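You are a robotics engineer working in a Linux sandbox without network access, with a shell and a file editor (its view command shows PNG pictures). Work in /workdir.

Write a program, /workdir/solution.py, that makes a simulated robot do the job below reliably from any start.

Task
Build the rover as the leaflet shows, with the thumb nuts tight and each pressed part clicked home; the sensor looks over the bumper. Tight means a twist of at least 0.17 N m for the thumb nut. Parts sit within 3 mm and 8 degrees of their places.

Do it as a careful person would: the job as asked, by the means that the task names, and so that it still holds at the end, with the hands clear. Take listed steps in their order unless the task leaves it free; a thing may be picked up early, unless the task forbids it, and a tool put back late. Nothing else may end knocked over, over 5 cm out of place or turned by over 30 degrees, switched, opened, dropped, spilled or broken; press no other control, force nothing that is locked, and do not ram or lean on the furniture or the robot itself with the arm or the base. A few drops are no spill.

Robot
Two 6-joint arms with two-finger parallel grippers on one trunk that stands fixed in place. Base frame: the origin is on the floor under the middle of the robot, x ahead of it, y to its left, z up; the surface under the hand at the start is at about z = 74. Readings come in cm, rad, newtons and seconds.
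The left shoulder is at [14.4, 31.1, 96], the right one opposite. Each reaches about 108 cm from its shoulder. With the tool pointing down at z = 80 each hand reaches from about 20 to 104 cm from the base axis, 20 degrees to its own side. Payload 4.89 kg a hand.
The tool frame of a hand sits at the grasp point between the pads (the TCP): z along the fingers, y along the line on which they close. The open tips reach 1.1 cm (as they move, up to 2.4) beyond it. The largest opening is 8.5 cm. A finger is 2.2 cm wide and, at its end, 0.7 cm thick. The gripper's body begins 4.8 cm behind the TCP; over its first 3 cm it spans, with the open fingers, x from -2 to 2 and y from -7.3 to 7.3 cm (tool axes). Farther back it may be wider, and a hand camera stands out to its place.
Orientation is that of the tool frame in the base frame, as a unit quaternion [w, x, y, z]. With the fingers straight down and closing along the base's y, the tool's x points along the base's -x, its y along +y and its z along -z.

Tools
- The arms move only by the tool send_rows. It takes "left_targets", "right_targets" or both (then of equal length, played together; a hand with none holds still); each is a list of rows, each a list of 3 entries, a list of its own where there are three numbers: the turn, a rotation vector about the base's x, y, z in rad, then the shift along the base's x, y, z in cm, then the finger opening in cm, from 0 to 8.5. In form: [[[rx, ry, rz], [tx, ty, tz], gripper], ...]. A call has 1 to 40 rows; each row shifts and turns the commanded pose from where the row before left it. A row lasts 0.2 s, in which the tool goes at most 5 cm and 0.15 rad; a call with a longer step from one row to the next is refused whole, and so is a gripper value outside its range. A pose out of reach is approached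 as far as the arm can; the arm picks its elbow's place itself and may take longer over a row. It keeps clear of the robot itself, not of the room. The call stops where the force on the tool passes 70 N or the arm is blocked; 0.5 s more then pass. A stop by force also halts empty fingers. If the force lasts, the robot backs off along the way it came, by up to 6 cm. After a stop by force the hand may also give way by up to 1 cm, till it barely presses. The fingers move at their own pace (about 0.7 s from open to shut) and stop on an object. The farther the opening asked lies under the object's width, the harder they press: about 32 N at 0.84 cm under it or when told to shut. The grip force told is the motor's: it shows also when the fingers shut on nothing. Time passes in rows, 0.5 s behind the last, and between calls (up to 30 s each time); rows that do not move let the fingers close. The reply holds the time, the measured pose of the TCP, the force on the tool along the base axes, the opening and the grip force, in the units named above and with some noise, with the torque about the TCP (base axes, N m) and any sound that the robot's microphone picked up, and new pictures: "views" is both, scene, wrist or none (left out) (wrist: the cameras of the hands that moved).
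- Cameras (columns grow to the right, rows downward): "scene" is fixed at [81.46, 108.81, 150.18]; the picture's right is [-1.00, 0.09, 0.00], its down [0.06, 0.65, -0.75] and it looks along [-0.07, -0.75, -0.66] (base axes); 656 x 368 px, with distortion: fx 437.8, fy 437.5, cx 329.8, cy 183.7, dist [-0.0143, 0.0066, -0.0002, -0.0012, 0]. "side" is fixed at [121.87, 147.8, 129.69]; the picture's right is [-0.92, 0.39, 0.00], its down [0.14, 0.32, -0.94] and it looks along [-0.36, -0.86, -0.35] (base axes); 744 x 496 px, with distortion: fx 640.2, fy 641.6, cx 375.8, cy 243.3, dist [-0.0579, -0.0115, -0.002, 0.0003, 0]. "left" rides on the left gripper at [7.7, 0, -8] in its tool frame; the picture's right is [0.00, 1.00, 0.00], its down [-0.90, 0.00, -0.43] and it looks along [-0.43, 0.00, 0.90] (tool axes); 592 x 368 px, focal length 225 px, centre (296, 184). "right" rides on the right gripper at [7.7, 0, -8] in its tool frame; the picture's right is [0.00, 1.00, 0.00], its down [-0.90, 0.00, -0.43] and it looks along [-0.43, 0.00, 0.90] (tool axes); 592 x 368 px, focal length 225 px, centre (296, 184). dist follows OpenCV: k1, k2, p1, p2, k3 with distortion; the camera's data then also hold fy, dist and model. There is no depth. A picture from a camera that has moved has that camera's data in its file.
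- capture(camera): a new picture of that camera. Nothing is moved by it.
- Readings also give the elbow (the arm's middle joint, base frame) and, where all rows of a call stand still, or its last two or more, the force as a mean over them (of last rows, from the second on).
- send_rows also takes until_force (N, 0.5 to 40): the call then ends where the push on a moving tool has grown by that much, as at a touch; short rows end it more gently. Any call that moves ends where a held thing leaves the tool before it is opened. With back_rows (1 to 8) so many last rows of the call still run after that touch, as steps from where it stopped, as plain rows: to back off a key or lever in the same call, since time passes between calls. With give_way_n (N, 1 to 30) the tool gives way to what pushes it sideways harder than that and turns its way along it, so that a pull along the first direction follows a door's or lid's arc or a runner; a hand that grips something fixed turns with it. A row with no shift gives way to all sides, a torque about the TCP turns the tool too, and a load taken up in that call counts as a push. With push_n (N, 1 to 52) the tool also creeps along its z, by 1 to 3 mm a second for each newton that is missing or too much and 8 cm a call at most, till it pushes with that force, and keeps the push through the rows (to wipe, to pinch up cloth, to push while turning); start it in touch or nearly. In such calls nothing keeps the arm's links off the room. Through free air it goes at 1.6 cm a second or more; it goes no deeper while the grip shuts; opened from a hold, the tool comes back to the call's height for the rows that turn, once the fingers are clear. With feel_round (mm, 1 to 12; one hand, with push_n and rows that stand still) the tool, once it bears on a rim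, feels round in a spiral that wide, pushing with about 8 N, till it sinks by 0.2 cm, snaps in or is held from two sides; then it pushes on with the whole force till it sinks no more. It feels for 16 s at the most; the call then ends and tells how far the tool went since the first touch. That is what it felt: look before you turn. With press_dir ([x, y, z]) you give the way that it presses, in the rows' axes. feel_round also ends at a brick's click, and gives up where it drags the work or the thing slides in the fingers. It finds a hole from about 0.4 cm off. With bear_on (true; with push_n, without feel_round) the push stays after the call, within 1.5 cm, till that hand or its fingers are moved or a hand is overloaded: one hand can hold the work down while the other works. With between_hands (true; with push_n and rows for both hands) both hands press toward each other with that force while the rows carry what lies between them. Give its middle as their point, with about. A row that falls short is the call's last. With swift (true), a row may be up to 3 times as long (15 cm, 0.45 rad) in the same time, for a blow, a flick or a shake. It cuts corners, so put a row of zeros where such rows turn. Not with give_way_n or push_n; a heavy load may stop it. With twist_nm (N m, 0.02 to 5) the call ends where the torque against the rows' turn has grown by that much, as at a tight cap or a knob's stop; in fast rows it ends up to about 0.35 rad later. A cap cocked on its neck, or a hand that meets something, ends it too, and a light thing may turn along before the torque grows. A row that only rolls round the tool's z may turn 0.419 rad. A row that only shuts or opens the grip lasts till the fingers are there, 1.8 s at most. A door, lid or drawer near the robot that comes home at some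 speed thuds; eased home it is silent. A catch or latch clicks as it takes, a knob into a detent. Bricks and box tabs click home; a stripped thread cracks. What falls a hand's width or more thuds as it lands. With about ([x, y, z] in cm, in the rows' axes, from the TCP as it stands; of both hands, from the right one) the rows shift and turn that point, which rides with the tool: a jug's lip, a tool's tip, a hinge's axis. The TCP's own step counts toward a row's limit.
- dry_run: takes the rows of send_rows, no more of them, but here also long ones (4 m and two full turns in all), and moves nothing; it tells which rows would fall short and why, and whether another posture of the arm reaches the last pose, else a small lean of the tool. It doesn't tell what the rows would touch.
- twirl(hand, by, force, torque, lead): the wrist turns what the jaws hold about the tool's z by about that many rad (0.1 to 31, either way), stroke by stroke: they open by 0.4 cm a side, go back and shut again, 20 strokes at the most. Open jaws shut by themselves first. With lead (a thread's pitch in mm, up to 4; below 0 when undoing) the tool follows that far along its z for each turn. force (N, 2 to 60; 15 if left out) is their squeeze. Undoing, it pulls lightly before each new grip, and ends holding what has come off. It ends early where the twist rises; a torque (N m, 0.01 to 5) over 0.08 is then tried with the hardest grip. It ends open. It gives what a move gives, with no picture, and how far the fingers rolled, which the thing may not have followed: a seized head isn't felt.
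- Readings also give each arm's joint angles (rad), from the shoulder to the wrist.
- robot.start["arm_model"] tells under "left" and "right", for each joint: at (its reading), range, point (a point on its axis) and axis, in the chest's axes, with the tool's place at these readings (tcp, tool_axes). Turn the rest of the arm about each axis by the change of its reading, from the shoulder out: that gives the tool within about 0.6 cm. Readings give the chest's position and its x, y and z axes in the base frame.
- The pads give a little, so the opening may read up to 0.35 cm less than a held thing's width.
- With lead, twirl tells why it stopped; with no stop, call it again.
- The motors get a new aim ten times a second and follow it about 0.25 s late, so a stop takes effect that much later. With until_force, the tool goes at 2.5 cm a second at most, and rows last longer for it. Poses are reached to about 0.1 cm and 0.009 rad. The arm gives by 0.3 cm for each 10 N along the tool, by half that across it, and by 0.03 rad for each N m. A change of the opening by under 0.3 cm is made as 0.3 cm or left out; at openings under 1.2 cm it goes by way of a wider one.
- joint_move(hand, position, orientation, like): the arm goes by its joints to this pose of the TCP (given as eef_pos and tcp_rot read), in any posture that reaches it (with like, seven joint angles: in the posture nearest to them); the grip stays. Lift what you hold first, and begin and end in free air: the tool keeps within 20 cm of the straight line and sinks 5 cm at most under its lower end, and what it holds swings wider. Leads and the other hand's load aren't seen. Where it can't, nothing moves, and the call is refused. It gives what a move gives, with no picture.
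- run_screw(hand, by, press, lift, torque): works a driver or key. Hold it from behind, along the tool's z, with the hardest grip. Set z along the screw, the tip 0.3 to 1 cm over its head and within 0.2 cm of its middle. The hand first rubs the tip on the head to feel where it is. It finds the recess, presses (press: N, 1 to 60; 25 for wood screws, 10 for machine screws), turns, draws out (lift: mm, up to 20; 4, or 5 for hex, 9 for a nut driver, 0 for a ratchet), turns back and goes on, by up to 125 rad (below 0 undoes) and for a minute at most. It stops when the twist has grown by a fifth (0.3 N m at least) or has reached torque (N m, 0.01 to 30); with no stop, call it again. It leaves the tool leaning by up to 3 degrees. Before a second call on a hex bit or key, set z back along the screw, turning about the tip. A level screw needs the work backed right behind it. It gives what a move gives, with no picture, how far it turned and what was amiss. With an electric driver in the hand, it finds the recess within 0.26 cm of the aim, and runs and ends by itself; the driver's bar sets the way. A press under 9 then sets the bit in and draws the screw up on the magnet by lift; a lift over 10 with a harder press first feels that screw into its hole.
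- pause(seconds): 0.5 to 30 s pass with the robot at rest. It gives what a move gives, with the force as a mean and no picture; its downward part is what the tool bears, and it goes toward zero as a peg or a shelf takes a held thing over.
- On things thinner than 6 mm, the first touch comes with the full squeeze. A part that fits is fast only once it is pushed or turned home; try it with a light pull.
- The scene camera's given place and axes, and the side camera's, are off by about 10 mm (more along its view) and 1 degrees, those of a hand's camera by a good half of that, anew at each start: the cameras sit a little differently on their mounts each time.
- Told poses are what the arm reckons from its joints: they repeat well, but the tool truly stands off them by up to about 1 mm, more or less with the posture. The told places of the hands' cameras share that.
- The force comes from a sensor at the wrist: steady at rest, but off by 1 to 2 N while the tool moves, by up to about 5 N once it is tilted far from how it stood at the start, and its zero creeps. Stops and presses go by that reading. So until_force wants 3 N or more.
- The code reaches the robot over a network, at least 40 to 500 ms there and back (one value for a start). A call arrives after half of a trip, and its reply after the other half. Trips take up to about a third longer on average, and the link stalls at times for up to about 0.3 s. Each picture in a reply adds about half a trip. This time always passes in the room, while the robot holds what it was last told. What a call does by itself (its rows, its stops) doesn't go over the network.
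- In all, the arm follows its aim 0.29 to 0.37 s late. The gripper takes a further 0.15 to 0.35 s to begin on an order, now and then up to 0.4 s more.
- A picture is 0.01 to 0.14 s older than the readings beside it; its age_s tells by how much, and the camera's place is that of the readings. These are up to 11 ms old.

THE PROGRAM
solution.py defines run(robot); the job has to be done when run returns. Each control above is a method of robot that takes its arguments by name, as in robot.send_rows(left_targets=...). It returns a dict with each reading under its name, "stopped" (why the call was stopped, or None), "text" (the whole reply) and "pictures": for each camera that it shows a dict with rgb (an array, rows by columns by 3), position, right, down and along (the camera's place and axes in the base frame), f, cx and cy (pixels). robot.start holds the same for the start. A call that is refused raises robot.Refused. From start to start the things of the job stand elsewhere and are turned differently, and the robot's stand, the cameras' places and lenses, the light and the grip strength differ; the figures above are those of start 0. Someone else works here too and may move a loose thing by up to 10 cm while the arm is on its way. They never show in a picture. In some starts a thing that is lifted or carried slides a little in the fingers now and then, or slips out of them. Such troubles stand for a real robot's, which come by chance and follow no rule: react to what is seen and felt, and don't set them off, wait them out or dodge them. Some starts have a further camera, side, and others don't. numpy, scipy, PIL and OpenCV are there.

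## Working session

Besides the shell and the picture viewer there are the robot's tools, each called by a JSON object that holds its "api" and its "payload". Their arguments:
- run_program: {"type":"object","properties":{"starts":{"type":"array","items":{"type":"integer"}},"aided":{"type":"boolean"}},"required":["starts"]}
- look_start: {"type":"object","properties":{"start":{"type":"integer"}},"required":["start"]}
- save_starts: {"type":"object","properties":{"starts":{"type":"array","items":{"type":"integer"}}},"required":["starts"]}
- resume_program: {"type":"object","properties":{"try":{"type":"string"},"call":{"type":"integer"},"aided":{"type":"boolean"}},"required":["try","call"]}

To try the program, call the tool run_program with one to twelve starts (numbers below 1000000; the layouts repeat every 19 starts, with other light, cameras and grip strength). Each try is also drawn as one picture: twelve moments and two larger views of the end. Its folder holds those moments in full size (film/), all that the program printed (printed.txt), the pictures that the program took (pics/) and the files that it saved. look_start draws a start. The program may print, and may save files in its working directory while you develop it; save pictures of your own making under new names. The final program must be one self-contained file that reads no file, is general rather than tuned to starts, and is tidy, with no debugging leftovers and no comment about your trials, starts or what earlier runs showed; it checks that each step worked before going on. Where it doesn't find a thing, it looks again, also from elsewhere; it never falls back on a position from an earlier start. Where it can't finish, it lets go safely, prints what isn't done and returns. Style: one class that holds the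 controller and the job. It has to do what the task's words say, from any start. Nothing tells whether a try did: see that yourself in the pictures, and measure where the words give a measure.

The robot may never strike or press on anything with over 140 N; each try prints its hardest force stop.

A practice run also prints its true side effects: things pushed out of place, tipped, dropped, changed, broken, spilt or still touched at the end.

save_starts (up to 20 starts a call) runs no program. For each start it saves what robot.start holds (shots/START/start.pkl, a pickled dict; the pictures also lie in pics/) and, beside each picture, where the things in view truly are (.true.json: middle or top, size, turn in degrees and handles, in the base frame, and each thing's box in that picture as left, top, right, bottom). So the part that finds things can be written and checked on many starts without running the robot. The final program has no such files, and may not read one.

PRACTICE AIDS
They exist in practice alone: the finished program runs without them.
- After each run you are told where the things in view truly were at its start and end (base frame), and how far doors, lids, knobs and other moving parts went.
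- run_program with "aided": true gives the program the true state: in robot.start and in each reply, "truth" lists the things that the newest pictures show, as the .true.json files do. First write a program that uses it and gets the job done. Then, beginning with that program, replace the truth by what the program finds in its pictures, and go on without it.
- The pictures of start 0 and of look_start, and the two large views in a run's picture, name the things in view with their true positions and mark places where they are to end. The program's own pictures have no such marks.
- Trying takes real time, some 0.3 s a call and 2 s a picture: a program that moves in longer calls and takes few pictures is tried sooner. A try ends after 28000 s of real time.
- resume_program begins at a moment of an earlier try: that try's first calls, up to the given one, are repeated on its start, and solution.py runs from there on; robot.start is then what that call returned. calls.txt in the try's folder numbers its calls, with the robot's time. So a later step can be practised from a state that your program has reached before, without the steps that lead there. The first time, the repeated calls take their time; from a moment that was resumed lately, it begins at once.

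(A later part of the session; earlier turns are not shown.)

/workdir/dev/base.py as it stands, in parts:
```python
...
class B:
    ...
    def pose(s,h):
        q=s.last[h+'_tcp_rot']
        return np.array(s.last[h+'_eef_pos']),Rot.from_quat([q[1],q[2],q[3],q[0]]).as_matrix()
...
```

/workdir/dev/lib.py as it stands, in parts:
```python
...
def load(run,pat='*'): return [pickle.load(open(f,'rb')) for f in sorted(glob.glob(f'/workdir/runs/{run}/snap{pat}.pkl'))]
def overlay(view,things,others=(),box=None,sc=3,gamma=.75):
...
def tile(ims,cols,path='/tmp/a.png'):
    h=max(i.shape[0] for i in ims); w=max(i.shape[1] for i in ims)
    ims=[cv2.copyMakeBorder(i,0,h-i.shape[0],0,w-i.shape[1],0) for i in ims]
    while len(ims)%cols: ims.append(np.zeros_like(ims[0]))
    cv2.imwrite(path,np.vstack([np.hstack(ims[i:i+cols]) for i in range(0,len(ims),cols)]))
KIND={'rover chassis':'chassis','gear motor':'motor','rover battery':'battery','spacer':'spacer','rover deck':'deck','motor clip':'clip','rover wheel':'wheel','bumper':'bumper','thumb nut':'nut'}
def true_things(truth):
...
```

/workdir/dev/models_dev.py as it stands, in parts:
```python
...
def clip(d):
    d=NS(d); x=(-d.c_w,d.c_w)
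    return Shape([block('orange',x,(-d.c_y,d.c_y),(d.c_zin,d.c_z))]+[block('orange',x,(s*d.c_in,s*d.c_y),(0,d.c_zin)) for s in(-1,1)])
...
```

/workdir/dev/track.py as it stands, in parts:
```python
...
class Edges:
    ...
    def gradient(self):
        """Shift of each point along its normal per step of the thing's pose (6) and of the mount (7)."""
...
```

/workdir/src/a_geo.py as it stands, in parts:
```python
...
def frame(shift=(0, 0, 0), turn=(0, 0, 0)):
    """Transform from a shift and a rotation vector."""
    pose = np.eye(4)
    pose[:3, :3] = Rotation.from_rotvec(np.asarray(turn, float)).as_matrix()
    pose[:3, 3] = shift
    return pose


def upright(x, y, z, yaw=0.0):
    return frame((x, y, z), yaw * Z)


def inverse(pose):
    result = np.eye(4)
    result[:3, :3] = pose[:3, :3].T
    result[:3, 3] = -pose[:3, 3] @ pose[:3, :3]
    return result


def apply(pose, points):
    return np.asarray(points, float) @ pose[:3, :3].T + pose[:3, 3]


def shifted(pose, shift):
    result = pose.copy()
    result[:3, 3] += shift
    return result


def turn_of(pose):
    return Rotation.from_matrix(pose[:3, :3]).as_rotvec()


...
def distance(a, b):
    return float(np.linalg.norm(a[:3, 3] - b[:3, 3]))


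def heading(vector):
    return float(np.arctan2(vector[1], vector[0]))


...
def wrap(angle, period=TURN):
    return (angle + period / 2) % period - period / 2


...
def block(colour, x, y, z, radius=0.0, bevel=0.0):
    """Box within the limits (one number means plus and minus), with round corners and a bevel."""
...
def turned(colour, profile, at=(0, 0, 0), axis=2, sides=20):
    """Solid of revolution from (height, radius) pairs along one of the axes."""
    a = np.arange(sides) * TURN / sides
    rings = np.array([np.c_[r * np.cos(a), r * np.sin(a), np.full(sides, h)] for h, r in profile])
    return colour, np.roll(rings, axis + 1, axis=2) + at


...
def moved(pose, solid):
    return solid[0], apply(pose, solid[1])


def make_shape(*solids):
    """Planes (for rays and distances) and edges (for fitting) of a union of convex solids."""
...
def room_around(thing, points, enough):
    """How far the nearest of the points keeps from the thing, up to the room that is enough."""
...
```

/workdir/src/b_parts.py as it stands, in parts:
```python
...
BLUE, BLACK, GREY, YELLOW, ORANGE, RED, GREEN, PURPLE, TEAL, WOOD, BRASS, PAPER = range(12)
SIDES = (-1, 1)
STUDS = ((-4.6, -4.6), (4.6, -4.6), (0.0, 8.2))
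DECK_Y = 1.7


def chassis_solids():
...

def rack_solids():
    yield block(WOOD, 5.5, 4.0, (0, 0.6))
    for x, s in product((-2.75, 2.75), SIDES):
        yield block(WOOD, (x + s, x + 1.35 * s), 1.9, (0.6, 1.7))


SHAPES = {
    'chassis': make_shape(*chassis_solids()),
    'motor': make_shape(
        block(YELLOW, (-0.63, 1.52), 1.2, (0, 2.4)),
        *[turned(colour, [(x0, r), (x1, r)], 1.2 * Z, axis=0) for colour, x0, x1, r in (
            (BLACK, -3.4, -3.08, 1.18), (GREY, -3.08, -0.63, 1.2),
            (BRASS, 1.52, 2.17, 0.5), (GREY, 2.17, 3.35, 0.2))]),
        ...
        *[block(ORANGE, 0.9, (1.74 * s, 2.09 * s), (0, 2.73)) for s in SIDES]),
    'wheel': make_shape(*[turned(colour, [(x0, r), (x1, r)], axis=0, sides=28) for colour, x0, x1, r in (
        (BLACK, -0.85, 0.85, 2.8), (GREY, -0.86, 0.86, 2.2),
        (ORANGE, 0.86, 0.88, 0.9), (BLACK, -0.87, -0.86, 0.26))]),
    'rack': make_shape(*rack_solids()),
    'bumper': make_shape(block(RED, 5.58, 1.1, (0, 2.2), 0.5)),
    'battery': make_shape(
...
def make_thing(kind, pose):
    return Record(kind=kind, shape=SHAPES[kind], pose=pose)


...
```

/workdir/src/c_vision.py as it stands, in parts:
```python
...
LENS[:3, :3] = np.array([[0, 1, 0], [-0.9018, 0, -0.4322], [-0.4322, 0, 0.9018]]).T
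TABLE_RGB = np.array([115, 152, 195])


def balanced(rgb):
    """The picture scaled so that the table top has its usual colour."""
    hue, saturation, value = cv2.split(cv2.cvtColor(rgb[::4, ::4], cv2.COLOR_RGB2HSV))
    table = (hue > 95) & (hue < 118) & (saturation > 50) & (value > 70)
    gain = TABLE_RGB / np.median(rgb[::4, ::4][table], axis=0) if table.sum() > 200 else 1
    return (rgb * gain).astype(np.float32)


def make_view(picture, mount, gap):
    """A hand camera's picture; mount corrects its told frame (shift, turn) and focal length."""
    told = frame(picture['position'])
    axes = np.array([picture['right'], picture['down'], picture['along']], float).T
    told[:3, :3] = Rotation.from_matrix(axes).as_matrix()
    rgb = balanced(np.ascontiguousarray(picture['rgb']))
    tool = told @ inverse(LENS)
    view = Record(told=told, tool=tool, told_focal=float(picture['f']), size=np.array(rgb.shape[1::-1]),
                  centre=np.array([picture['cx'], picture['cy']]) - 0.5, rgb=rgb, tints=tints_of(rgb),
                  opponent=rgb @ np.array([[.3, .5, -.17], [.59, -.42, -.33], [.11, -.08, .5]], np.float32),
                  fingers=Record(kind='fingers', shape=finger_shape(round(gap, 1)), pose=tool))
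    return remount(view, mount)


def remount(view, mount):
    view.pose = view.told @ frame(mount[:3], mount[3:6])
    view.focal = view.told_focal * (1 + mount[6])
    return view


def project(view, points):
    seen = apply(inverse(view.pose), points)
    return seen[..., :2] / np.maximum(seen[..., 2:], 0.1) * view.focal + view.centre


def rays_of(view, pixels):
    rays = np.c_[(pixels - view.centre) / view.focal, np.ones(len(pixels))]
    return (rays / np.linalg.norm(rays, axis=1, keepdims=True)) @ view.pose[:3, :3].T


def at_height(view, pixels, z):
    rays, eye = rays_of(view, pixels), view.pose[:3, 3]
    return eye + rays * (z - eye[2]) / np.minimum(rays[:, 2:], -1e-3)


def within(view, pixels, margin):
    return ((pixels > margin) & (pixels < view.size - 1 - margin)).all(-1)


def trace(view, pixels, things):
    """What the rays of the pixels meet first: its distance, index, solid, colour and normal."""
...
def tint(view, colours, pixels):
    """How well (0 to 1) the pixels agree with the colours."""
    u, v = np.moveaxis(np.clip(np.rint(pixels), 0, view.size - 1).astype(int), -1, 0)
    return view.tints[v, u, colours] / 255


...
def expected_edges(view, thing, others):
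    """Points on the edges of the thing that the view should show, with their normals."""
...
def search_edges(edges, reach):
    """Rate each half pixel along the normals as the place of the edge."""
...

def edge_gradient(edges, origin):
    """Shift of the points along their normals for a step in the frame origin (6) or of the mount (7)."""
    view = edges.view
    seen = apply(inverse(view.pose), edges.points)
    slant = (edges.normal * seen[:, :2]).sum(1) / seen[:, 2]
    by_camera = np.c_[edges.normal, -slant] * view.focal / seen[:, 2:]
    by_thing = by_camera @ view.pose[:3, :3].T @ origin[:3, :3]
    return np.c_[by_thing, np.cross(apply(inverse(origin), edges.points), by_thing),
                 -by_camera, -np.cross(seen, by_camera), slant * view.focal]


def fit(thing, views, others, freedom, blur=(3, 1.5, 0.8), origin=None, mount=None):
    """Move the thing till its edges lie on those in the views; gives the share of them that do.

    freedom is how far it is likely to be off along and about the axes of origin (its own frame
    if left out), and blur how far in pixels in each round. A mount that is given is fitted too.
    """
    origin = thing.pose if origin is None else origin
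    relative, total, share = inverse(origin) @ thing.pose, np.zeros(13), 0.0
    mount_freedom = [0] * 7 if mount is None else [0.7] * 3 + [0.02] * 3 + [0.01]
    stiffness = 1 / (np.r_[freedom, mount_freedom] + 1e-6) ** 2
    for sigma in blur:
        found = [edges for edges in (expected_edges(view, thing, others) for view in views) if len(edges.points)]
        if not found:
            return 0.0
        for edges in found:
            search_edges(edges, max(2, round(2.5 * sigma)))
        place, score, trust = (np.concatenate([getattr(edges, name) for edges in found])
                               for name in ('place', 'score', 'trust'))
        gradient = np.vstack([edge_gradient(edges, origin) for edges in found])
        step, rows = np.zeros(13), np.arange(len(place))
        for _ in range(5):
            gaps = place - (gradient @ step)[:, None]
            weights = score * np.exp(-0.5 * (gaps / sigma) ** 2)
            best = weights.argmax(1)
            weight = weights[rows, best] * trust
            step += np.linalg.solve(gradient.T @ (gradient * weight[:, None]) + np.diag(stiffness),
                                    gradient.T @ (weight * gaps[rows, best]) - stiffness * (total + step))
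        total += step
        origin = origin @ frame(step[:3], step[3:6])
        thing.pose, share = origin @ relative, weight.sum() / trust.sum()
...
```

```bash
cd /workdir && python3 - <<'E'
s=open('src/c_vision.py').read()
s=s.replace('''TABLE_RGB = np.array([115, 152, 195])
''','''TABLE_RGB = np.array([115, 152, 195])
# Each colour with its ranges of hue (degrees), saturation and brightness.
COLOUR_RANGES = (
    (BLUE, (198, 228), (0.27, 0.8), (0.27, 9)), (BLACK, (0, 360), (-1, 9), (-1, 0.33)),
    (GREY, (0, 360), (-1, 0.23), (0.33, 9)), (PAPER, (0, 360), (-1, 0.23), (0.33, 9)),
    (YELLOW, (40, 70), (0.45, 9), (0.3, 9)), (ORANGE, (9, 37), (0.42, 9), (0.25, 9)),
    (RED, (342, 368), (0.4, 9), (0.18, 9)), (GREEN, (120, 167), (0.35, 9), (0.17, 9)),
    (TEAL, (167, 196), (0.4, 9), (0.17, 9)), (PURPLE, (243, 285), (0.3, 9), (0.22, 9)),
    (WOOD, (25, 52), (0.22, 0.7), (0.22, 9)), (BRASS, (35, 110), (0.2, 9), (0.18, 9)),
    (BRASS, (0, 360), (-1, 0.25), (0.93, 9)))


def tints_of(rgb):
    """For each pixel and colour, how well they agree, from 0 to 255."""
    def band(offset, limits, softness):
        return np.uint8(255 * np.clip(0.5 + (np.ptp(limits) / 2 - abs(offset)) / softness, 0, 1))

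    level = np.arange(256) / 255
    hue, saturation, value = cv2.split(cv2.cvtColor(np.uint8(np.minimum(rgb / 1.3, 255)), cv2.COLOR_RGB2HSV_FULL))
    tints = np.zeros((PAPER + 1,) + hue.shape, np.uint8)
    for colour, hues, saturations, values in COLOUR_RANGES:
        any_hue = np.ptp(hues) == 360
        tints[colour] = np.maximum(tints[colour], np.minimum.reduce([
            cv2.LUT(hue, band(wrap(360 * level - np.mean(hues), 360) * (not any_hue), hues, 8)),
            cv2.LUT(saturation, band(level - np.mean(saturations), saturations, 0.16)),
            cv2.LUT(value, band(1.3 * level - np.mean(values), values, 0.14))]))
    return tints
''')
s=s.replace("view.tints[v, u, colours]","view.tints[colours, v, u]")
s=s.replace('''mount corrects its told frame (shift, turn) and focal length."""''','''mount corrects its told frame."""''')
s=s.replace("told_focal=float(picture['f'])","pose=told @ mount, focal=float(picture['f'])")
s=s.replace("    view = Record(told=told,","    return Record(told=told,")
s=s.replace('''    return remount(view, mount)


def remount(view, mount):
    view.pose = view.told @ frame(mount[:3], mount[3:6])
    view.focal = view.told_focal * (1 + mount[6])
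    return view
''','')
i=s.index('def edge_gradient')
s=s[:i]+'''def edge_gradient(edges, origin):
    """Shift of the points along their normals for a step of the frame origin and of the camera."""
    view = edges.view
    seen = apply(inverse(view.pose), edges.points)
    slant = (edges.normal * seen[:, :2]).sum(1) / seen[:, 2]
    by_camera = np.c_[edges.normal, -slant] * view.focal / seen[:, 2:]
    by_thing = by_camera @ view.pose[:3, :3].T @ origin[:3, :3]
    return np.c_[by_thing, np.cross(apply(inverse(origin), edges.points), by_thing),
                 -by_camera, -np.cross(seen, by_camera)]


def gather_edges(thing, views, others, origin, blur):
    """The edge candidates of a thing in all views, or None where it doesn't show."""
    found = [expected_edges(view, thing, others) for view in views if in_sight(view, thing)]
    found = [edges for edges in found if len(edges.points)]
    if not found:
        return None
    for edges in found:
        search_edges(edges, max(2, round(2.5 * blur)))
        edges.gradient = edge_gradient(edges, origin)
    return Record(**{name: np.concatenate([getattr(edges, name) for edges in found])
                     for name in ('place', 'score', 'trust', 'gradient')})


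def fit(things, views, others, freedom, blurs=(3, 1.5, 0.8), axes=None, calibrate=False):
    """Move the things till their edges lie on those in the views, and note each one's support.

    freedom tells how far they may be off along and about the axes (the base's if left out),
    blurs how far in pixels in each round. With calibrate the camera's mount is fitted too.
    """
    origins = [thing.pose.copy() if axes is None else axes for thing in things]
    if axes is None:
        origins = [frame(apply(thing.pose, thing.shape.middle)) for thing in things]
    stiffness = (np.r_[np.tile(freedom, len(things)), calibrate * np.repeat([0.7, 0.02], 3)] + 1e-6) ** -2
    total = np.zeros(len(stiffness))
    for blur in blurs:
        gathered = [gather_edges(thing, views, others, origin, blur) for thing, origin in zip(things, origins)]
        step = np.zeros(len(stiffness))
        for _ in range(5):
            matrix, pull = np.diag(stiffness), -stiffness * (total + step)
            for k, (thing, edges) in enumerate(zip(things, gathered)):
                thing.support = 0.0
                if edges is not None:
                    own = np.r_[6 * k:6 * k + 6, -6:0]
                    gaps = edges.place - (edges.gradient @ step[own])[:, None]
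                    weights = edges.score * np.exp(-0.5 * (gaps / blur) ** 2)
                    best = np.arange(len(gaps)), weights.argmax(1)
                    weighted = edges.gradient.T * (weights[best] * edges.trust)
                    matrix[np.ix_(own, own)] += weighted @ edges.gradient
                    pull[own] += weighted @ gaps[best]
                    thing.support = np.average(weights[best], weights=edges.trust)
            step += np.linalg.solve(matrix, pull)
        total += step
        steps = [frame(*twist) for twist in step.reshape(-1, 2, 3)]
        for k, thing in enumerate(things):
            thing.pose = origins[k] @ steps[k] @ inverse(origins[k]) @ thing.pose
            origins[k] = origins[k] @ steps[k]
        for view in views if calibrate else ():
            view.pose = view.pose @ steps[-1]


# ------------------------------------------------------------------------------------ finding by colours

def pixel_box(view, thing, margin=0):
    pixels = project(view, apply(thing.pose, thing.shape.corners))
    return (np.clip(pixels.min(0) - margin, 0, view.size - 1).astype(int),
            np.clip(pixels.max(0) + margin, 0, view.size - 1).astype(int))


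def in_sight(view, thing):
    low, high = pixel_box(view, thing)
    return (high > low).all() and apply(inverse(view.pose) @ thing.pose, thing.shape.middle)[2] > 2


def covered(view, things):
    """Mask of the pixels that these things take up, with a small margin."""
    mask = np.zeros(view.size[::-1], np.uint8)
    for thing in things:
        for solid in range(len(thing.shape.colours)):
            points = apply(thing.pose, thing.shape.ends[thing.shape.owner == solid, 0])
            ahead = apply(inverse(view.pose), points)[:, 2] > 0.5
            if ahead.sum() > 2:
                cv2.fillConvexPoly(mask, cv2.convexHull(np.int32(project(view, points[ahead]))), 1)
    return cv2.dilate(mask, np.ones((5, 5), np.uint8)) > 0


def template(view, thing):
    """Points on the thing as the view should show it, with colour and weight, and points around it."""
    corners = project(view, apply(thing.pose, thing.shape.corners))
    step = max(1.0, np.sqrt(np.prod(np.ptp(corners, axis=0))) / 26)
    low, high = corners.min(0) - 3 * step, corners.max(0) + 3 * step
    grid = np.stack(np.meshgrid(*[np.arange(a, b, max(step, (b - a) / 80)) for a, b in zip(low, high)]), -1)
    pixels = grid.reshape(-1, 2)
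    met = trace(view, pixels, [thing])
    inside = met.index == 0
    mask = np.uint8(inside.reshape(grid.shape[:2]))
    around = (cv2.dilate(mask, np.ones((5, 5), np.uint8)) > cv2.dilate(mask, cv2.getStructuringElement(
        cv2.MORPH_CROSS, (3, 3)))).ravel()
    depth = np.where(inside, met.depth, np.median(met.depth[inside]) if inside.any() else 1)
    points = view.pose[:3, 3] + rays_of(view, pixels) * depth[:, None]
    colours = met.colour[inside]
    weights = np.bincount(colours)[colours] ** -0.5
    return Record(points=points[inside], colours=colours, weights=weights / max(weights.sum(), 1e-6),
                  around=points[around])


def likeness(view, hidden, pattern, shifts):
    """How much each shift of a template looks like it (at best 1), and the share of it that shows."""
    def shows(pixels):
        u, v = np.moveaxis(np.clip(pixels, 0, view.size - 1).astype(int), -1, 0)
        return within(view, pixels, 0) & ~hidden[v, u]

    inside, around = (project(view, points + shifts[:, None]) for points in (pattern.points, pattern.around))
    weights, free = shows(inside) * pattern.weights, shows(around)
    agreement = (tint(view, pattern.colours, inside) * weights).sum(1) + 0.45 * (1 - weights.sum(1))
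    clutter = np.where(free, 1 - tint(view, BLUE, around), 0.3).sum(1) / max(len(pattern.around), 1)
    return agreement - 0.6 * clutter, weights.sum(1)


def colour_patches(view, hidden, colour, height, area):
    """Where, at a height, lie the patches of a colour that could cover about this area (cm2)."""
    mask = np.uint8((cv2.blur(view.tints[colour], (3, 3)) > 140) & ~hidden)
    _, _, stats, middles = cv2.connectedComponentsWithStats(mask)
    places = at_height(view, middles[1:], height)
    away = np.linalg.norm(places - view.pose[:3, 3], axis=1)
    share = stats[1:, cv2.CC_STAT_AREA] * (away / view.focal) ** 2 / area
    return places[(away < 65) & (share > 0.15) & (share < 12)]


def best_match(view, hidden, kind, rests, place, reach):
    """The thing of this kind, resting near the place, that looks most like the view."""
    steps = np.linspace(-reach, reach, 9)
    shifts = np.array(list(product(steps, steps, [0])))
    best = Record(likeness=-1)
    for rest in rests:
        thing = make_thing(kind, rest)
        thing.pose = shifted(rest, (place - apply(rest, thing.shape.middle)) * [1, 1, 0])
        scores, _ = likeness(view, hidden, template(view, thing), shifts)
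        if scores.max() > best.likeness:
            best = thing
            best.pose, best.likeness = shifted(thing.pose, shifts[scores.argmax()]), scores.max()
    return best


'''
s=s.replace('''    origins = [thing.pose.copy() if axes is None else axes for thing in things]
    if axes is None:
        origins = [frame(apply(thing.pose, thing.shape.middle)) for thing in things]
''','''    origins = [frame(apply(thing.pose, thing.shape.middle)) if axes is None else axes for thing in things]
''')
open('src/c_vision.py','w').write(s)
E
cat > dev/c4.py <<'E'
from lib import *
P=[load(f'005_start{k}')[j] for k,j in((1,9),(4,8),(7,1),(11,0),(12,3),(2,7))]
pal=np.array([(60,30,0),(0,0,0),(200,200,200),(0,255,255),(0,128,255),(0,0,255),(0,200,0),(200,0,150),(200,200,0),(80,140,190),(0,160,140),(200,200,200)],np.uint8)
ims=[]
for p in P:
    t=time.time(); v=make_view(p,np.eye(4),8.5); print(time.time()-t)
    im=pal[v.tints.argmax(0)]; im[v.tints.max(0)<100]=(255,100,255)
    m=covered(v,[v.fingers]); e=m^(cv2.erode(np.uint8(m),np.ones((3,3)))>0); im[e]=(0,255,0)
    ims.append(im)
tile(ims,3)
E
cd dev && python3 c4.py
```

```text
0.2452237606048584
0.08196425437927246
0.015419960021972656
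0.014614105224609375
0.015248298645019531
0.044879913330078125
```

View /tmp/a.png

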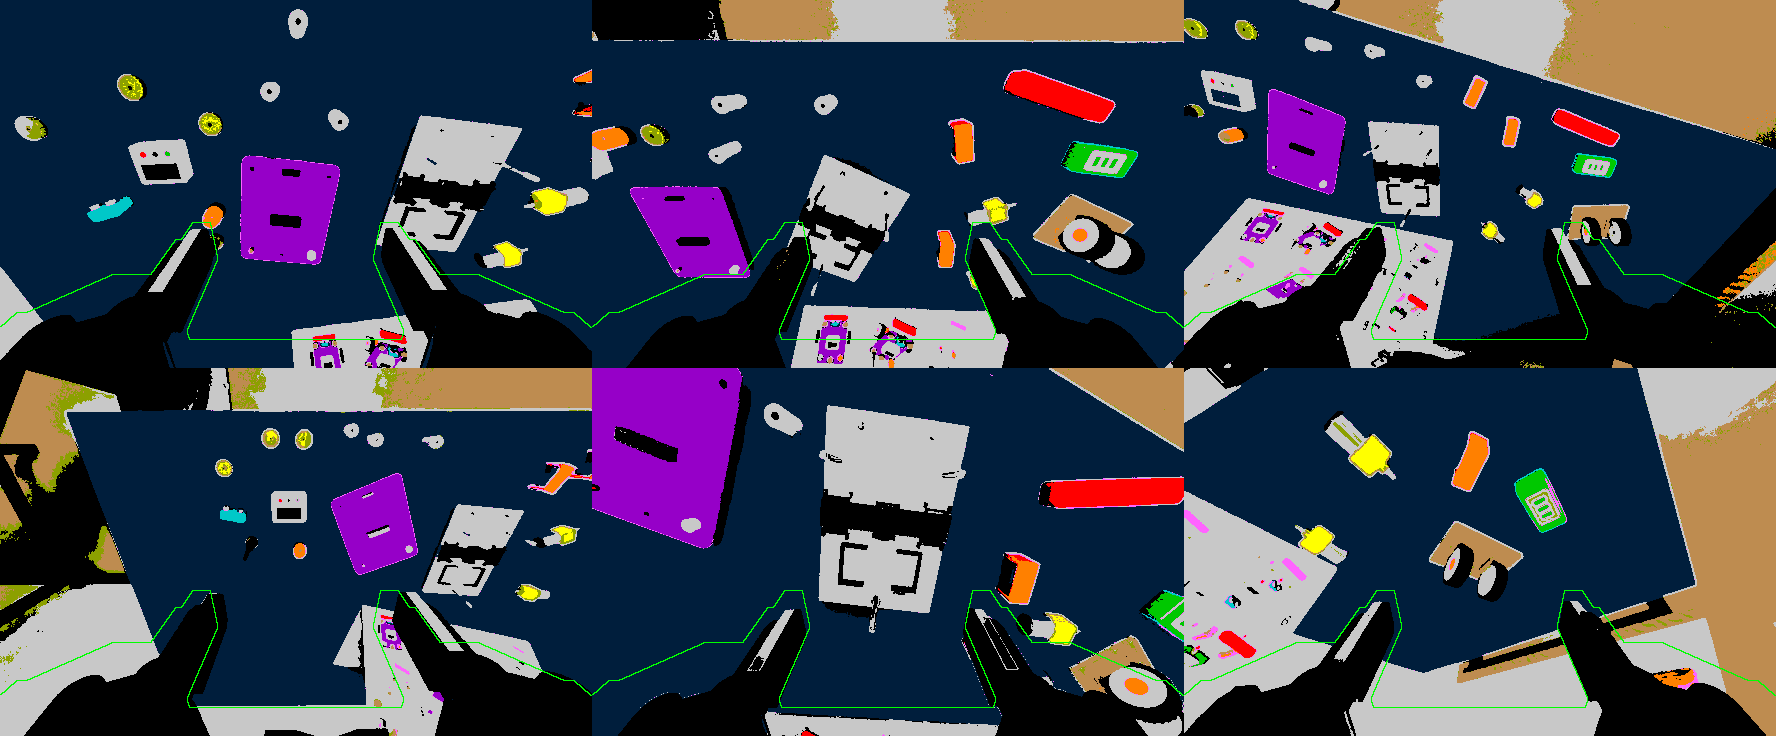

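```bash
cd /workdir && python3 - <<'E'
s=open('src/c_vision.py').read()
i=s.index('def best_match')
s=s[:i]+'''def best_match(view, hidden, kind, poses, reach):
    """The thing of this kind, within reach of one of the poses, that looks most like the view."""
    steps = np.linspace(-reach, reach, 9)
    shifts = np.array(list(product(steps, steps, [0])))
    matches = [make_thing(kind, pose) for pose in poses]
    for thing in matches:
        scores, _ = likeness(view, hidden, template(view, thing), shifts)
        thing.pose, thing.likeness = shifted(thing.pose, shifts[scores.argmax()]), scores.max()
    return max(matches, key=lambda thing: thing.likeness)


def centre_of(thing):
    return apply(thing.pose, thing.shape.middle)


def spun(pose, angle, point):
    """The pose turned about the upright line through the point."""
    return upright(*point, angle) @ frame(-np.asarray(point)) @ pose


def rate(thing, views, masks):
    """The thing's likeness over all views, the nearer ones counting more."""
    shifts = np.array(list(product((-0.25, 0, 0.25), (-0.25, 0, 0.25), [0])))
    total = weights = 0.0
    for view, hidden in zip(views, masks):
        if in_sight(view, thing):
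            scores, shown = likeness(view, hidden, template(view, thing), shifts)
            weight = (shown[4] * 30 / distance(view.pose, thing.pose)) ** 2
            total, weights = total + weight * scores.max(), weights + weight
    return total / (weights + 0.03)


def find(kind, views, known, rests=(np.eye(4),), skip=None):
    """Things of a kind that the views show beside the known ones, the likeliest first."""
    colour, height, area, turns = SIGNS[kind]
    shape, found = SHAPES[kind], []
    masks = [covered(view, known + [view.fingers]) for view in views]
    for view, hidden in zip(views, masks):
        for place in colour_patches(view, hidden, colour, height, area):
            if any(np.linalg.norm(place - centre_of(f)) < 0.7 * shape.radius for f in found if f.likeness > 0.6):
                continue
            poses = [upright(*place[:2], TABLE_HEIGHT, yaw) @ frame(-apply(rest, shape.middle) * [1, 1, 0]) @ rest
                     for rest in rests for yaw in np.arange(turns) * TURN / turns]
            thing = best_match(view, hidden, kind, poses, 0.6 * shape.radius)
            if thing.likeness < 0.25:
                continue
            angles = np.linspace(-0.5, 0.5, 5) * TURN / turns if turns > 1 else [0]
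            poses = [spun(thing.pose, angle, centre_of(thing)) for angle in angles]
            thing = best_match(view, hidden, kind, poses, 0.15 * shape.radius)
            fit([thing], [view], known, ON_TABLE)
            thing.likeness = rate(thing, views, masks)
            found.append(thing)
    kept = []
    for thing in sorted(found, key=lambda f: -f.likeness):
        if thing.likeness > -0.2 and all(room_around(other, [centre_of(thing)], 1) > 0.6
                                        and distance(other.pose, thing.pose) > 1.5 for other in kept):
            kept.append(thing)
    return kept


'''
s=s.replace("def find(kind, views, known, rests=(np.eye(4),), skip=None)","def find(kind, views, known, rests=(np.eye(4),))")
s=s.replace('''def pixel_box(''','''# For each kind: its most telling colour, that colour's height and area, and the turns to try.
SIGNS = {
    'chassis': (BLACK, 2.0, 45, 24), 'deck': (PURPLE, 2.0, 170, 24), 'rack': (WOOD, 0.6, 60, 18),
    'leaflet': (PAPER, 8.0, 500, 24), 'bumper': (RED, 1.5, 30, 18), 'battery': (GREEN, 1.5, 18, 18),
    'controller': (GREY, 1.5, 22, 20), 'sensor': (TEAL, 1.8, 10, 16), 'motor': (YELLOW, 1.5, 7, 16),
    'beacon': (ORANGE, 2.3, 5, 1), 'clip': (ORANGE, 2.5, 10, 14), 'antenna': (BLACK, 3.5, 4, 1),
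    'nut': (BRASS, 0.9, 5, 1), 'spacer': (GREY, 2.0, 5, 1), 'wheel': (BLACK, 2.8, 12, 16)}
ON_TABLE = np.array([1, 1, 0, 0, 0, 0.3])


def pixel_box(''')
open('src/c_vision.py','w').write(s)
E
cat > dev/c5.py <<'E'
from lib import *
res=pickle.load(open('c2.pkl','rb')); out={}
COUNT=dict(chassis=1,deck=1,rack=1,bumper=1,battery=1,controller=1,sensor=1,motor=2,beacon=1,clip=2,antenna=1,nut=3,spacer=3)
for k in map(int,sys.argv[1:]):
    P=load(f'005_start{k}'); m=res[k][0]; V=[make_view(p,frame(m[:3],m[3:6]),8.5) for p in P]; TT=[make_thing(*a) for a in res[k][1]]
    known=[]; line=[]; t0=time.time()
    for kind,n in COUNT.items():
        f=find(kind,V[:6],known,[frame(1.6*Z)] if kind=='deck' else [np.eye(4)])
        known+=f[:n]
        err=[min([distance(a.pose,b.pose) for b in TT if b.kind==kind]+[9]) for a in f[:n]]
        line.append(kind[:4]+' '+','.join(f'{a.likeness:.2f}'+(f'!{e:.1f}' if .6<e<9 or (e==9 and kind in KIND.values()) else '') for a,e in zip(f,err))+(f'({f[n].likeness:.2f})' if len(f)>n else ''))
        if kind=='rack':
            W=[make_thing('wheel',f[0].pose@upright(2.75*s,0,3.65,np.pi*(s<0))) for s in SIDES]; known+=W
    t1=time.time()-t0
    fit(known,V[:6],known,ON_TABLE,(3,2,1,.8),calibrate=True); M=inverse(V[0].told)@V[0].pose
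    for v in V: v.pose=v.told@M
    fit(known,V,known,ON_TABLE,(2,1,.8),calibrate=True); M2=inverse(V[0].told)@V[0].pose; d=inverse(M)@M2
    print(k,round(t1),round(time.time()-t0),*line); print('   ',d[:3,3],turn_of(d),max(min([distance(a.pose,b.pose) for a in known if b.kind==a.kind]) for b in true_things(P[1]['truth'])).__round__(2))
    out[k]=(M2,[(t.kind,t.pose) for t in known])
    pickle.dump(out[k],open(f'/workdir/dev/w{k}.pkl','wb'))
E
cd dev && export OMP_NUM_THREADS=1 OPENBLAS_NUM_THREADS=1 && (python3 c5.py 1 2 3 4 5 6 > /tmp/o1 & python3 c5.py 7 8 9 10 11 12 > /tmp/o2; wait; cat /tmp/o1 /tmp/o2)
```

```text
Traceback (most recent call last):
  File "/workdir/dev/c5.py", line 13, in <module>
    W=[make_thing('wheel',f[0].pose@upright(2.75*s,0,3.65,np.pi*(s<0))) for s in SIDES]; known+=W
                          ~^^^
IndexError: list index out of range
Traceback (most recent call last):
  File "/workdir/dev/c5.py", line 13, in <module>
    W=[make_thing('wheel',f[0].pose@upright(2.75*s,0,3.65,np.pi*(s<0))) for s in SIDES]; known+=W
                          ~^^^
IndexError: list index out of range
```

```bash
cd /workdir && cat > dev/c6.py <<'E'
from lib import *
D,m,Ps=pickle.load(open('d3.pkl','rb')); Ps=dict(Ps)
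P=load('003_start0'); M=frame(m[:3],m[3:6])
w1,w2=make_thing('wheel',Ps['w1']),make_thing('wheel',Ps['w2'])
c=(Ps['w1'][:3,3]+Ps['w2'][:3,3])/2; R=upright(c[0],c[1],74,heading(Ps['w2'][:3,3]-Ps['w1'][:3,3]))
rack=make_thing('rack',R); ims=[]
for j in (23,24,25,14):
    v=make_view(P[j],M,8.5); ims.append(overlay(v,[rack,w1,w2],box=25,sc=800))
tile(ims,2)
v=make_view(P[24],M,8.5)
print(apply(inverse(R),at_height(v,np.array([[263,56],[397,133],[222,147]]),74.6)))
v=make_view(P[23],M,8.5)
print(apply(inverse(R),at_height(v,np.array([[213,101],[331,52],[364,167]]),74.6)))
E
cd dev && python3 c6.py
```

```text
[[-5.748  3.784  0.6  ]
 [ 5.386  4.32   0.6  ]
 [-4.956 -4.85   0.6  ]]
[[-5.214 -4.201  0.6  ]
 [-5.595  3.674  0.6  ]
 [ 5.738  4.273  0.6  ]]
```

View /tmp/a.png

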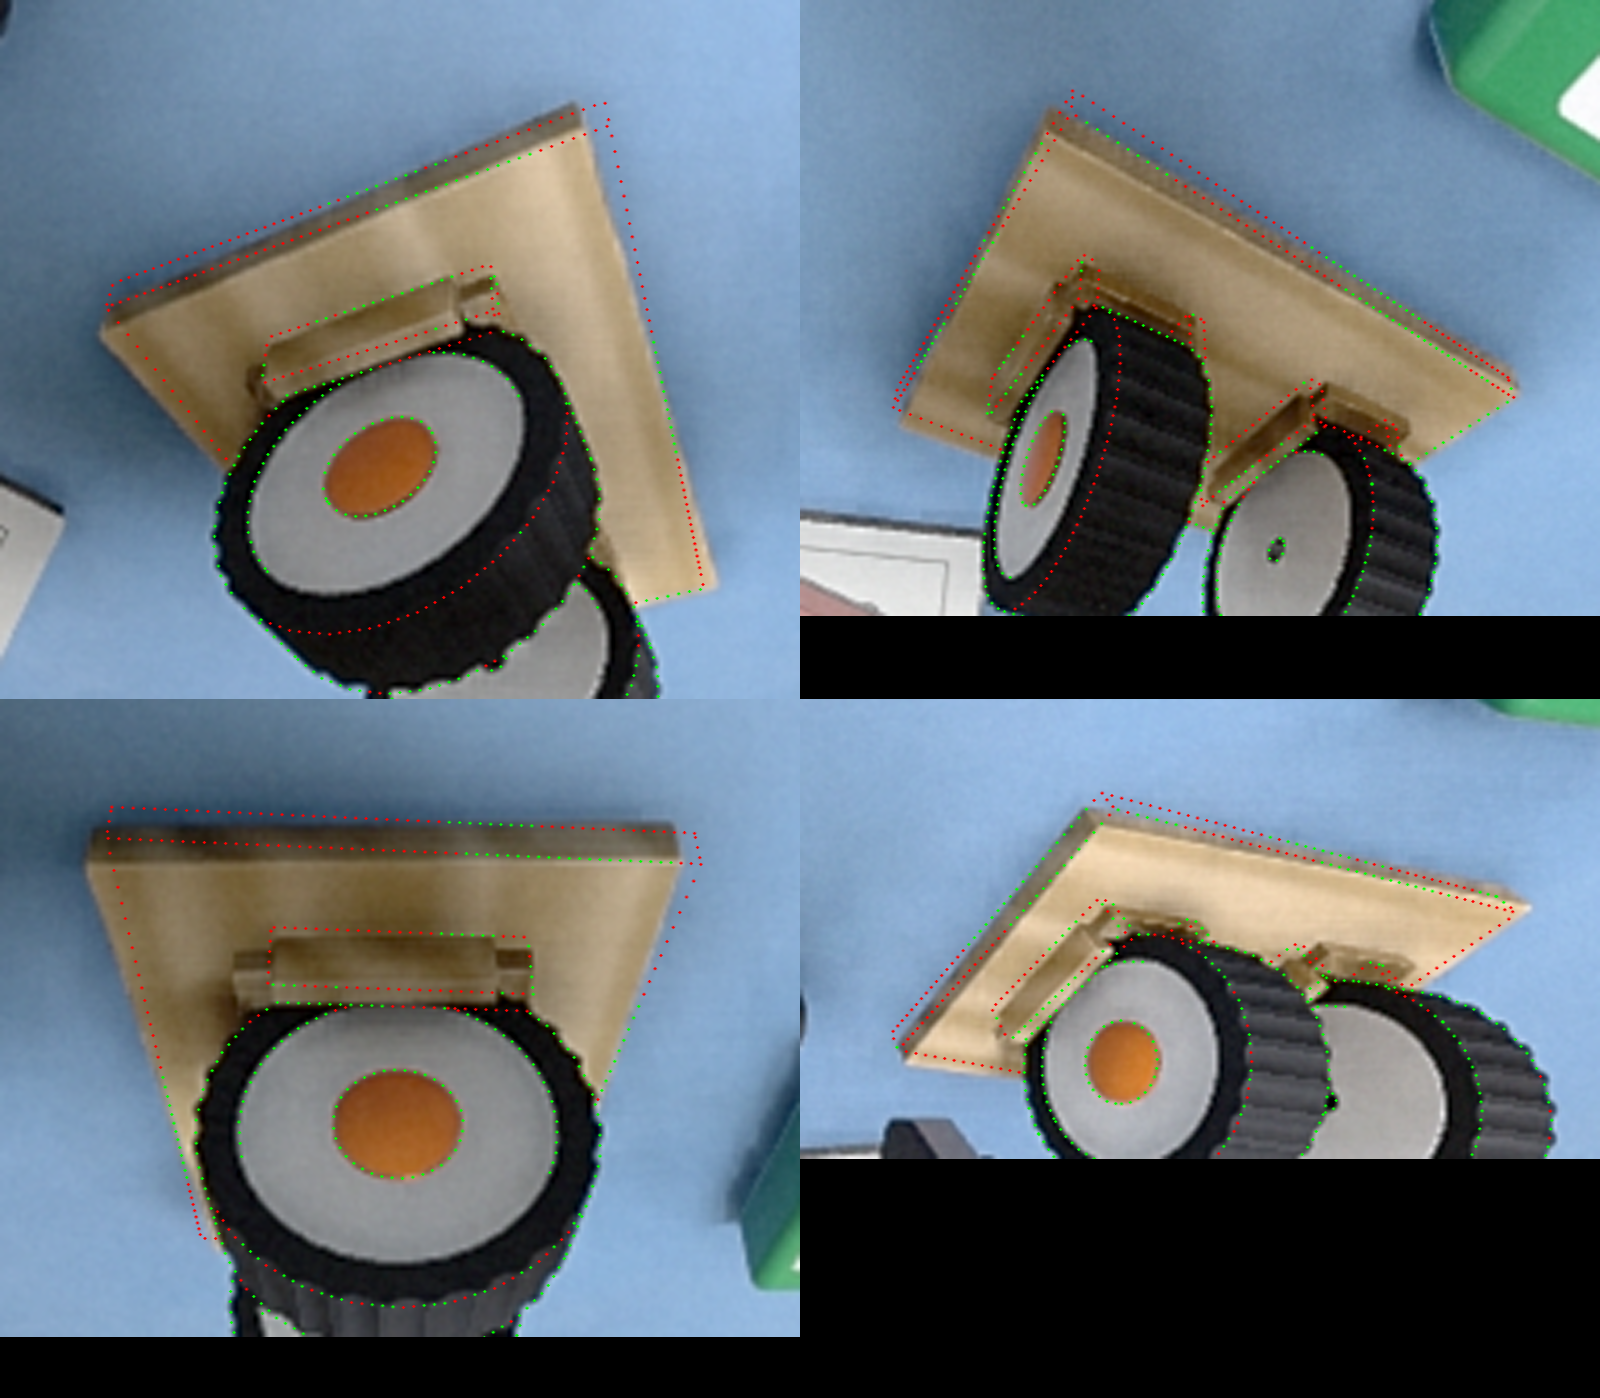

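```bash
cd /workdir && python3 - <<'E'
s=open('src/b_parts.py').read()
s=s.replace('''def rack_solids():
    yield block(WOOD, 5.5, 4.0, (0, 0.6))
    for x, s in product((-2.75, 2.75), SIDES):
        yield block(WOOD, (x + s, x + 1.35 * s), 1.9, (0.6, 1.7))
''','''def rack_solids():
    yield block(WOOD, 5.5, 4.0, (0, 0.6))
    for (x, _, _), s in product(RACK_SLOTS, SIDES):
        yield block(WOOD, (x + s, x + 1.35 * s), 1.65, (0.6, 1.7))
        yield block(WOOD, (x - 1, x + 1), (1.85 * s, 2.2 * s), (0.6, 1.25))


def wheel_solids():
    """The axle runs along x, with the cap toward +x."""
    return [turned(colour, [(x0, r), (x1, r)], axis=0, sides=28) for colour, x0, x1, r in (
        (BLACK, -0.85, 0.85, 2.8), (GREY, -0.86, 0.86, 2.2), (ORANGE, 0.86, 0.88, 0.9), (BLACK, -0.87, -0.86, 0.26))]
''')
s=s.replace('''    'wheel': make_shape(*[turned(colour, [(x0, r), (x1, r)], axis=0, sides=28) for colour, x0, x1, r in (
        (BLACK, -0.85, 0.85, 2.8), (GREY, -0.86, 0.86, 2.2),
        (ORANGE, 0.86, 0.88, 0.9), (BLACK, -0.87, -0.86, 0.26))]),
    'rack': make_shape(*rack_solids()),
''','''    'wheel': make_shape(*wheel_solids()),
    'rack': make_shape(*rack_solids()),
    'full rack': make_shape(
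        *rack_solids(), *[moved(frame(slot), solid) for slot in RACK_SLOTS for solid in wheel_solids()[:2]]),
''')
s=s.replace("DECK_Y = 1.7\n","DECK_Y = 1.7\nRACK_SLOTS = ((-2.75, 0, 3.62), (2.75, 0, 3.62))\n")
open('src/b_parts.py','w').write(s)
s=open('src/c_vision.py').read()
s=s.replace("'rack': (WOOD, 0.6, 60, 18)","'full rack': (WOOD, 0.6, 60, 18)")
open('src/c_vision.py','w').write(s)
E
cat > dev/c7.py <<'E'
from lib import *
D,m,Ps=pickle.load(open('d3.pkl','rb')); Ps=dict(Ps)
P=load('003_start0'); M=frame(m[:3],m[3:6]); V=[make_view(p,M,8.5) for p in P[:26]]
a,b=np.array([113.4,45.9]),np.array([87.9,15.7]); c=(a+b)/2
L=make_thing('leaflet',upright(*c,74,heading(b-a)))
fit([L],V,[],[1,1,1,.1,.1,.1],(10,6,3,2,1)); print(L.pose,L.support)
s0=pickle.load(open('/workdir/shots/0/start.pkl','rb'))
v=make_view(s0['pictures']['scene'],np.eye(4),8.5); v.fingers.pose=np.eye(4)
tile([overlay(x,[L],sc=1.3) for x in [V[j] for j in (0,10,11,14,15,24)]+[v]],2)
E
cd dev && python3 c7.py
```

```text
[[-0.614  0.788  0.03  99.668]
 [-0.789 -0.614 -0.021 27.325]
 [ 0.001 -0.036  0.999 74.662]
 [ 0.     0.     0.     1.   ]] 0.6335904753607973
```

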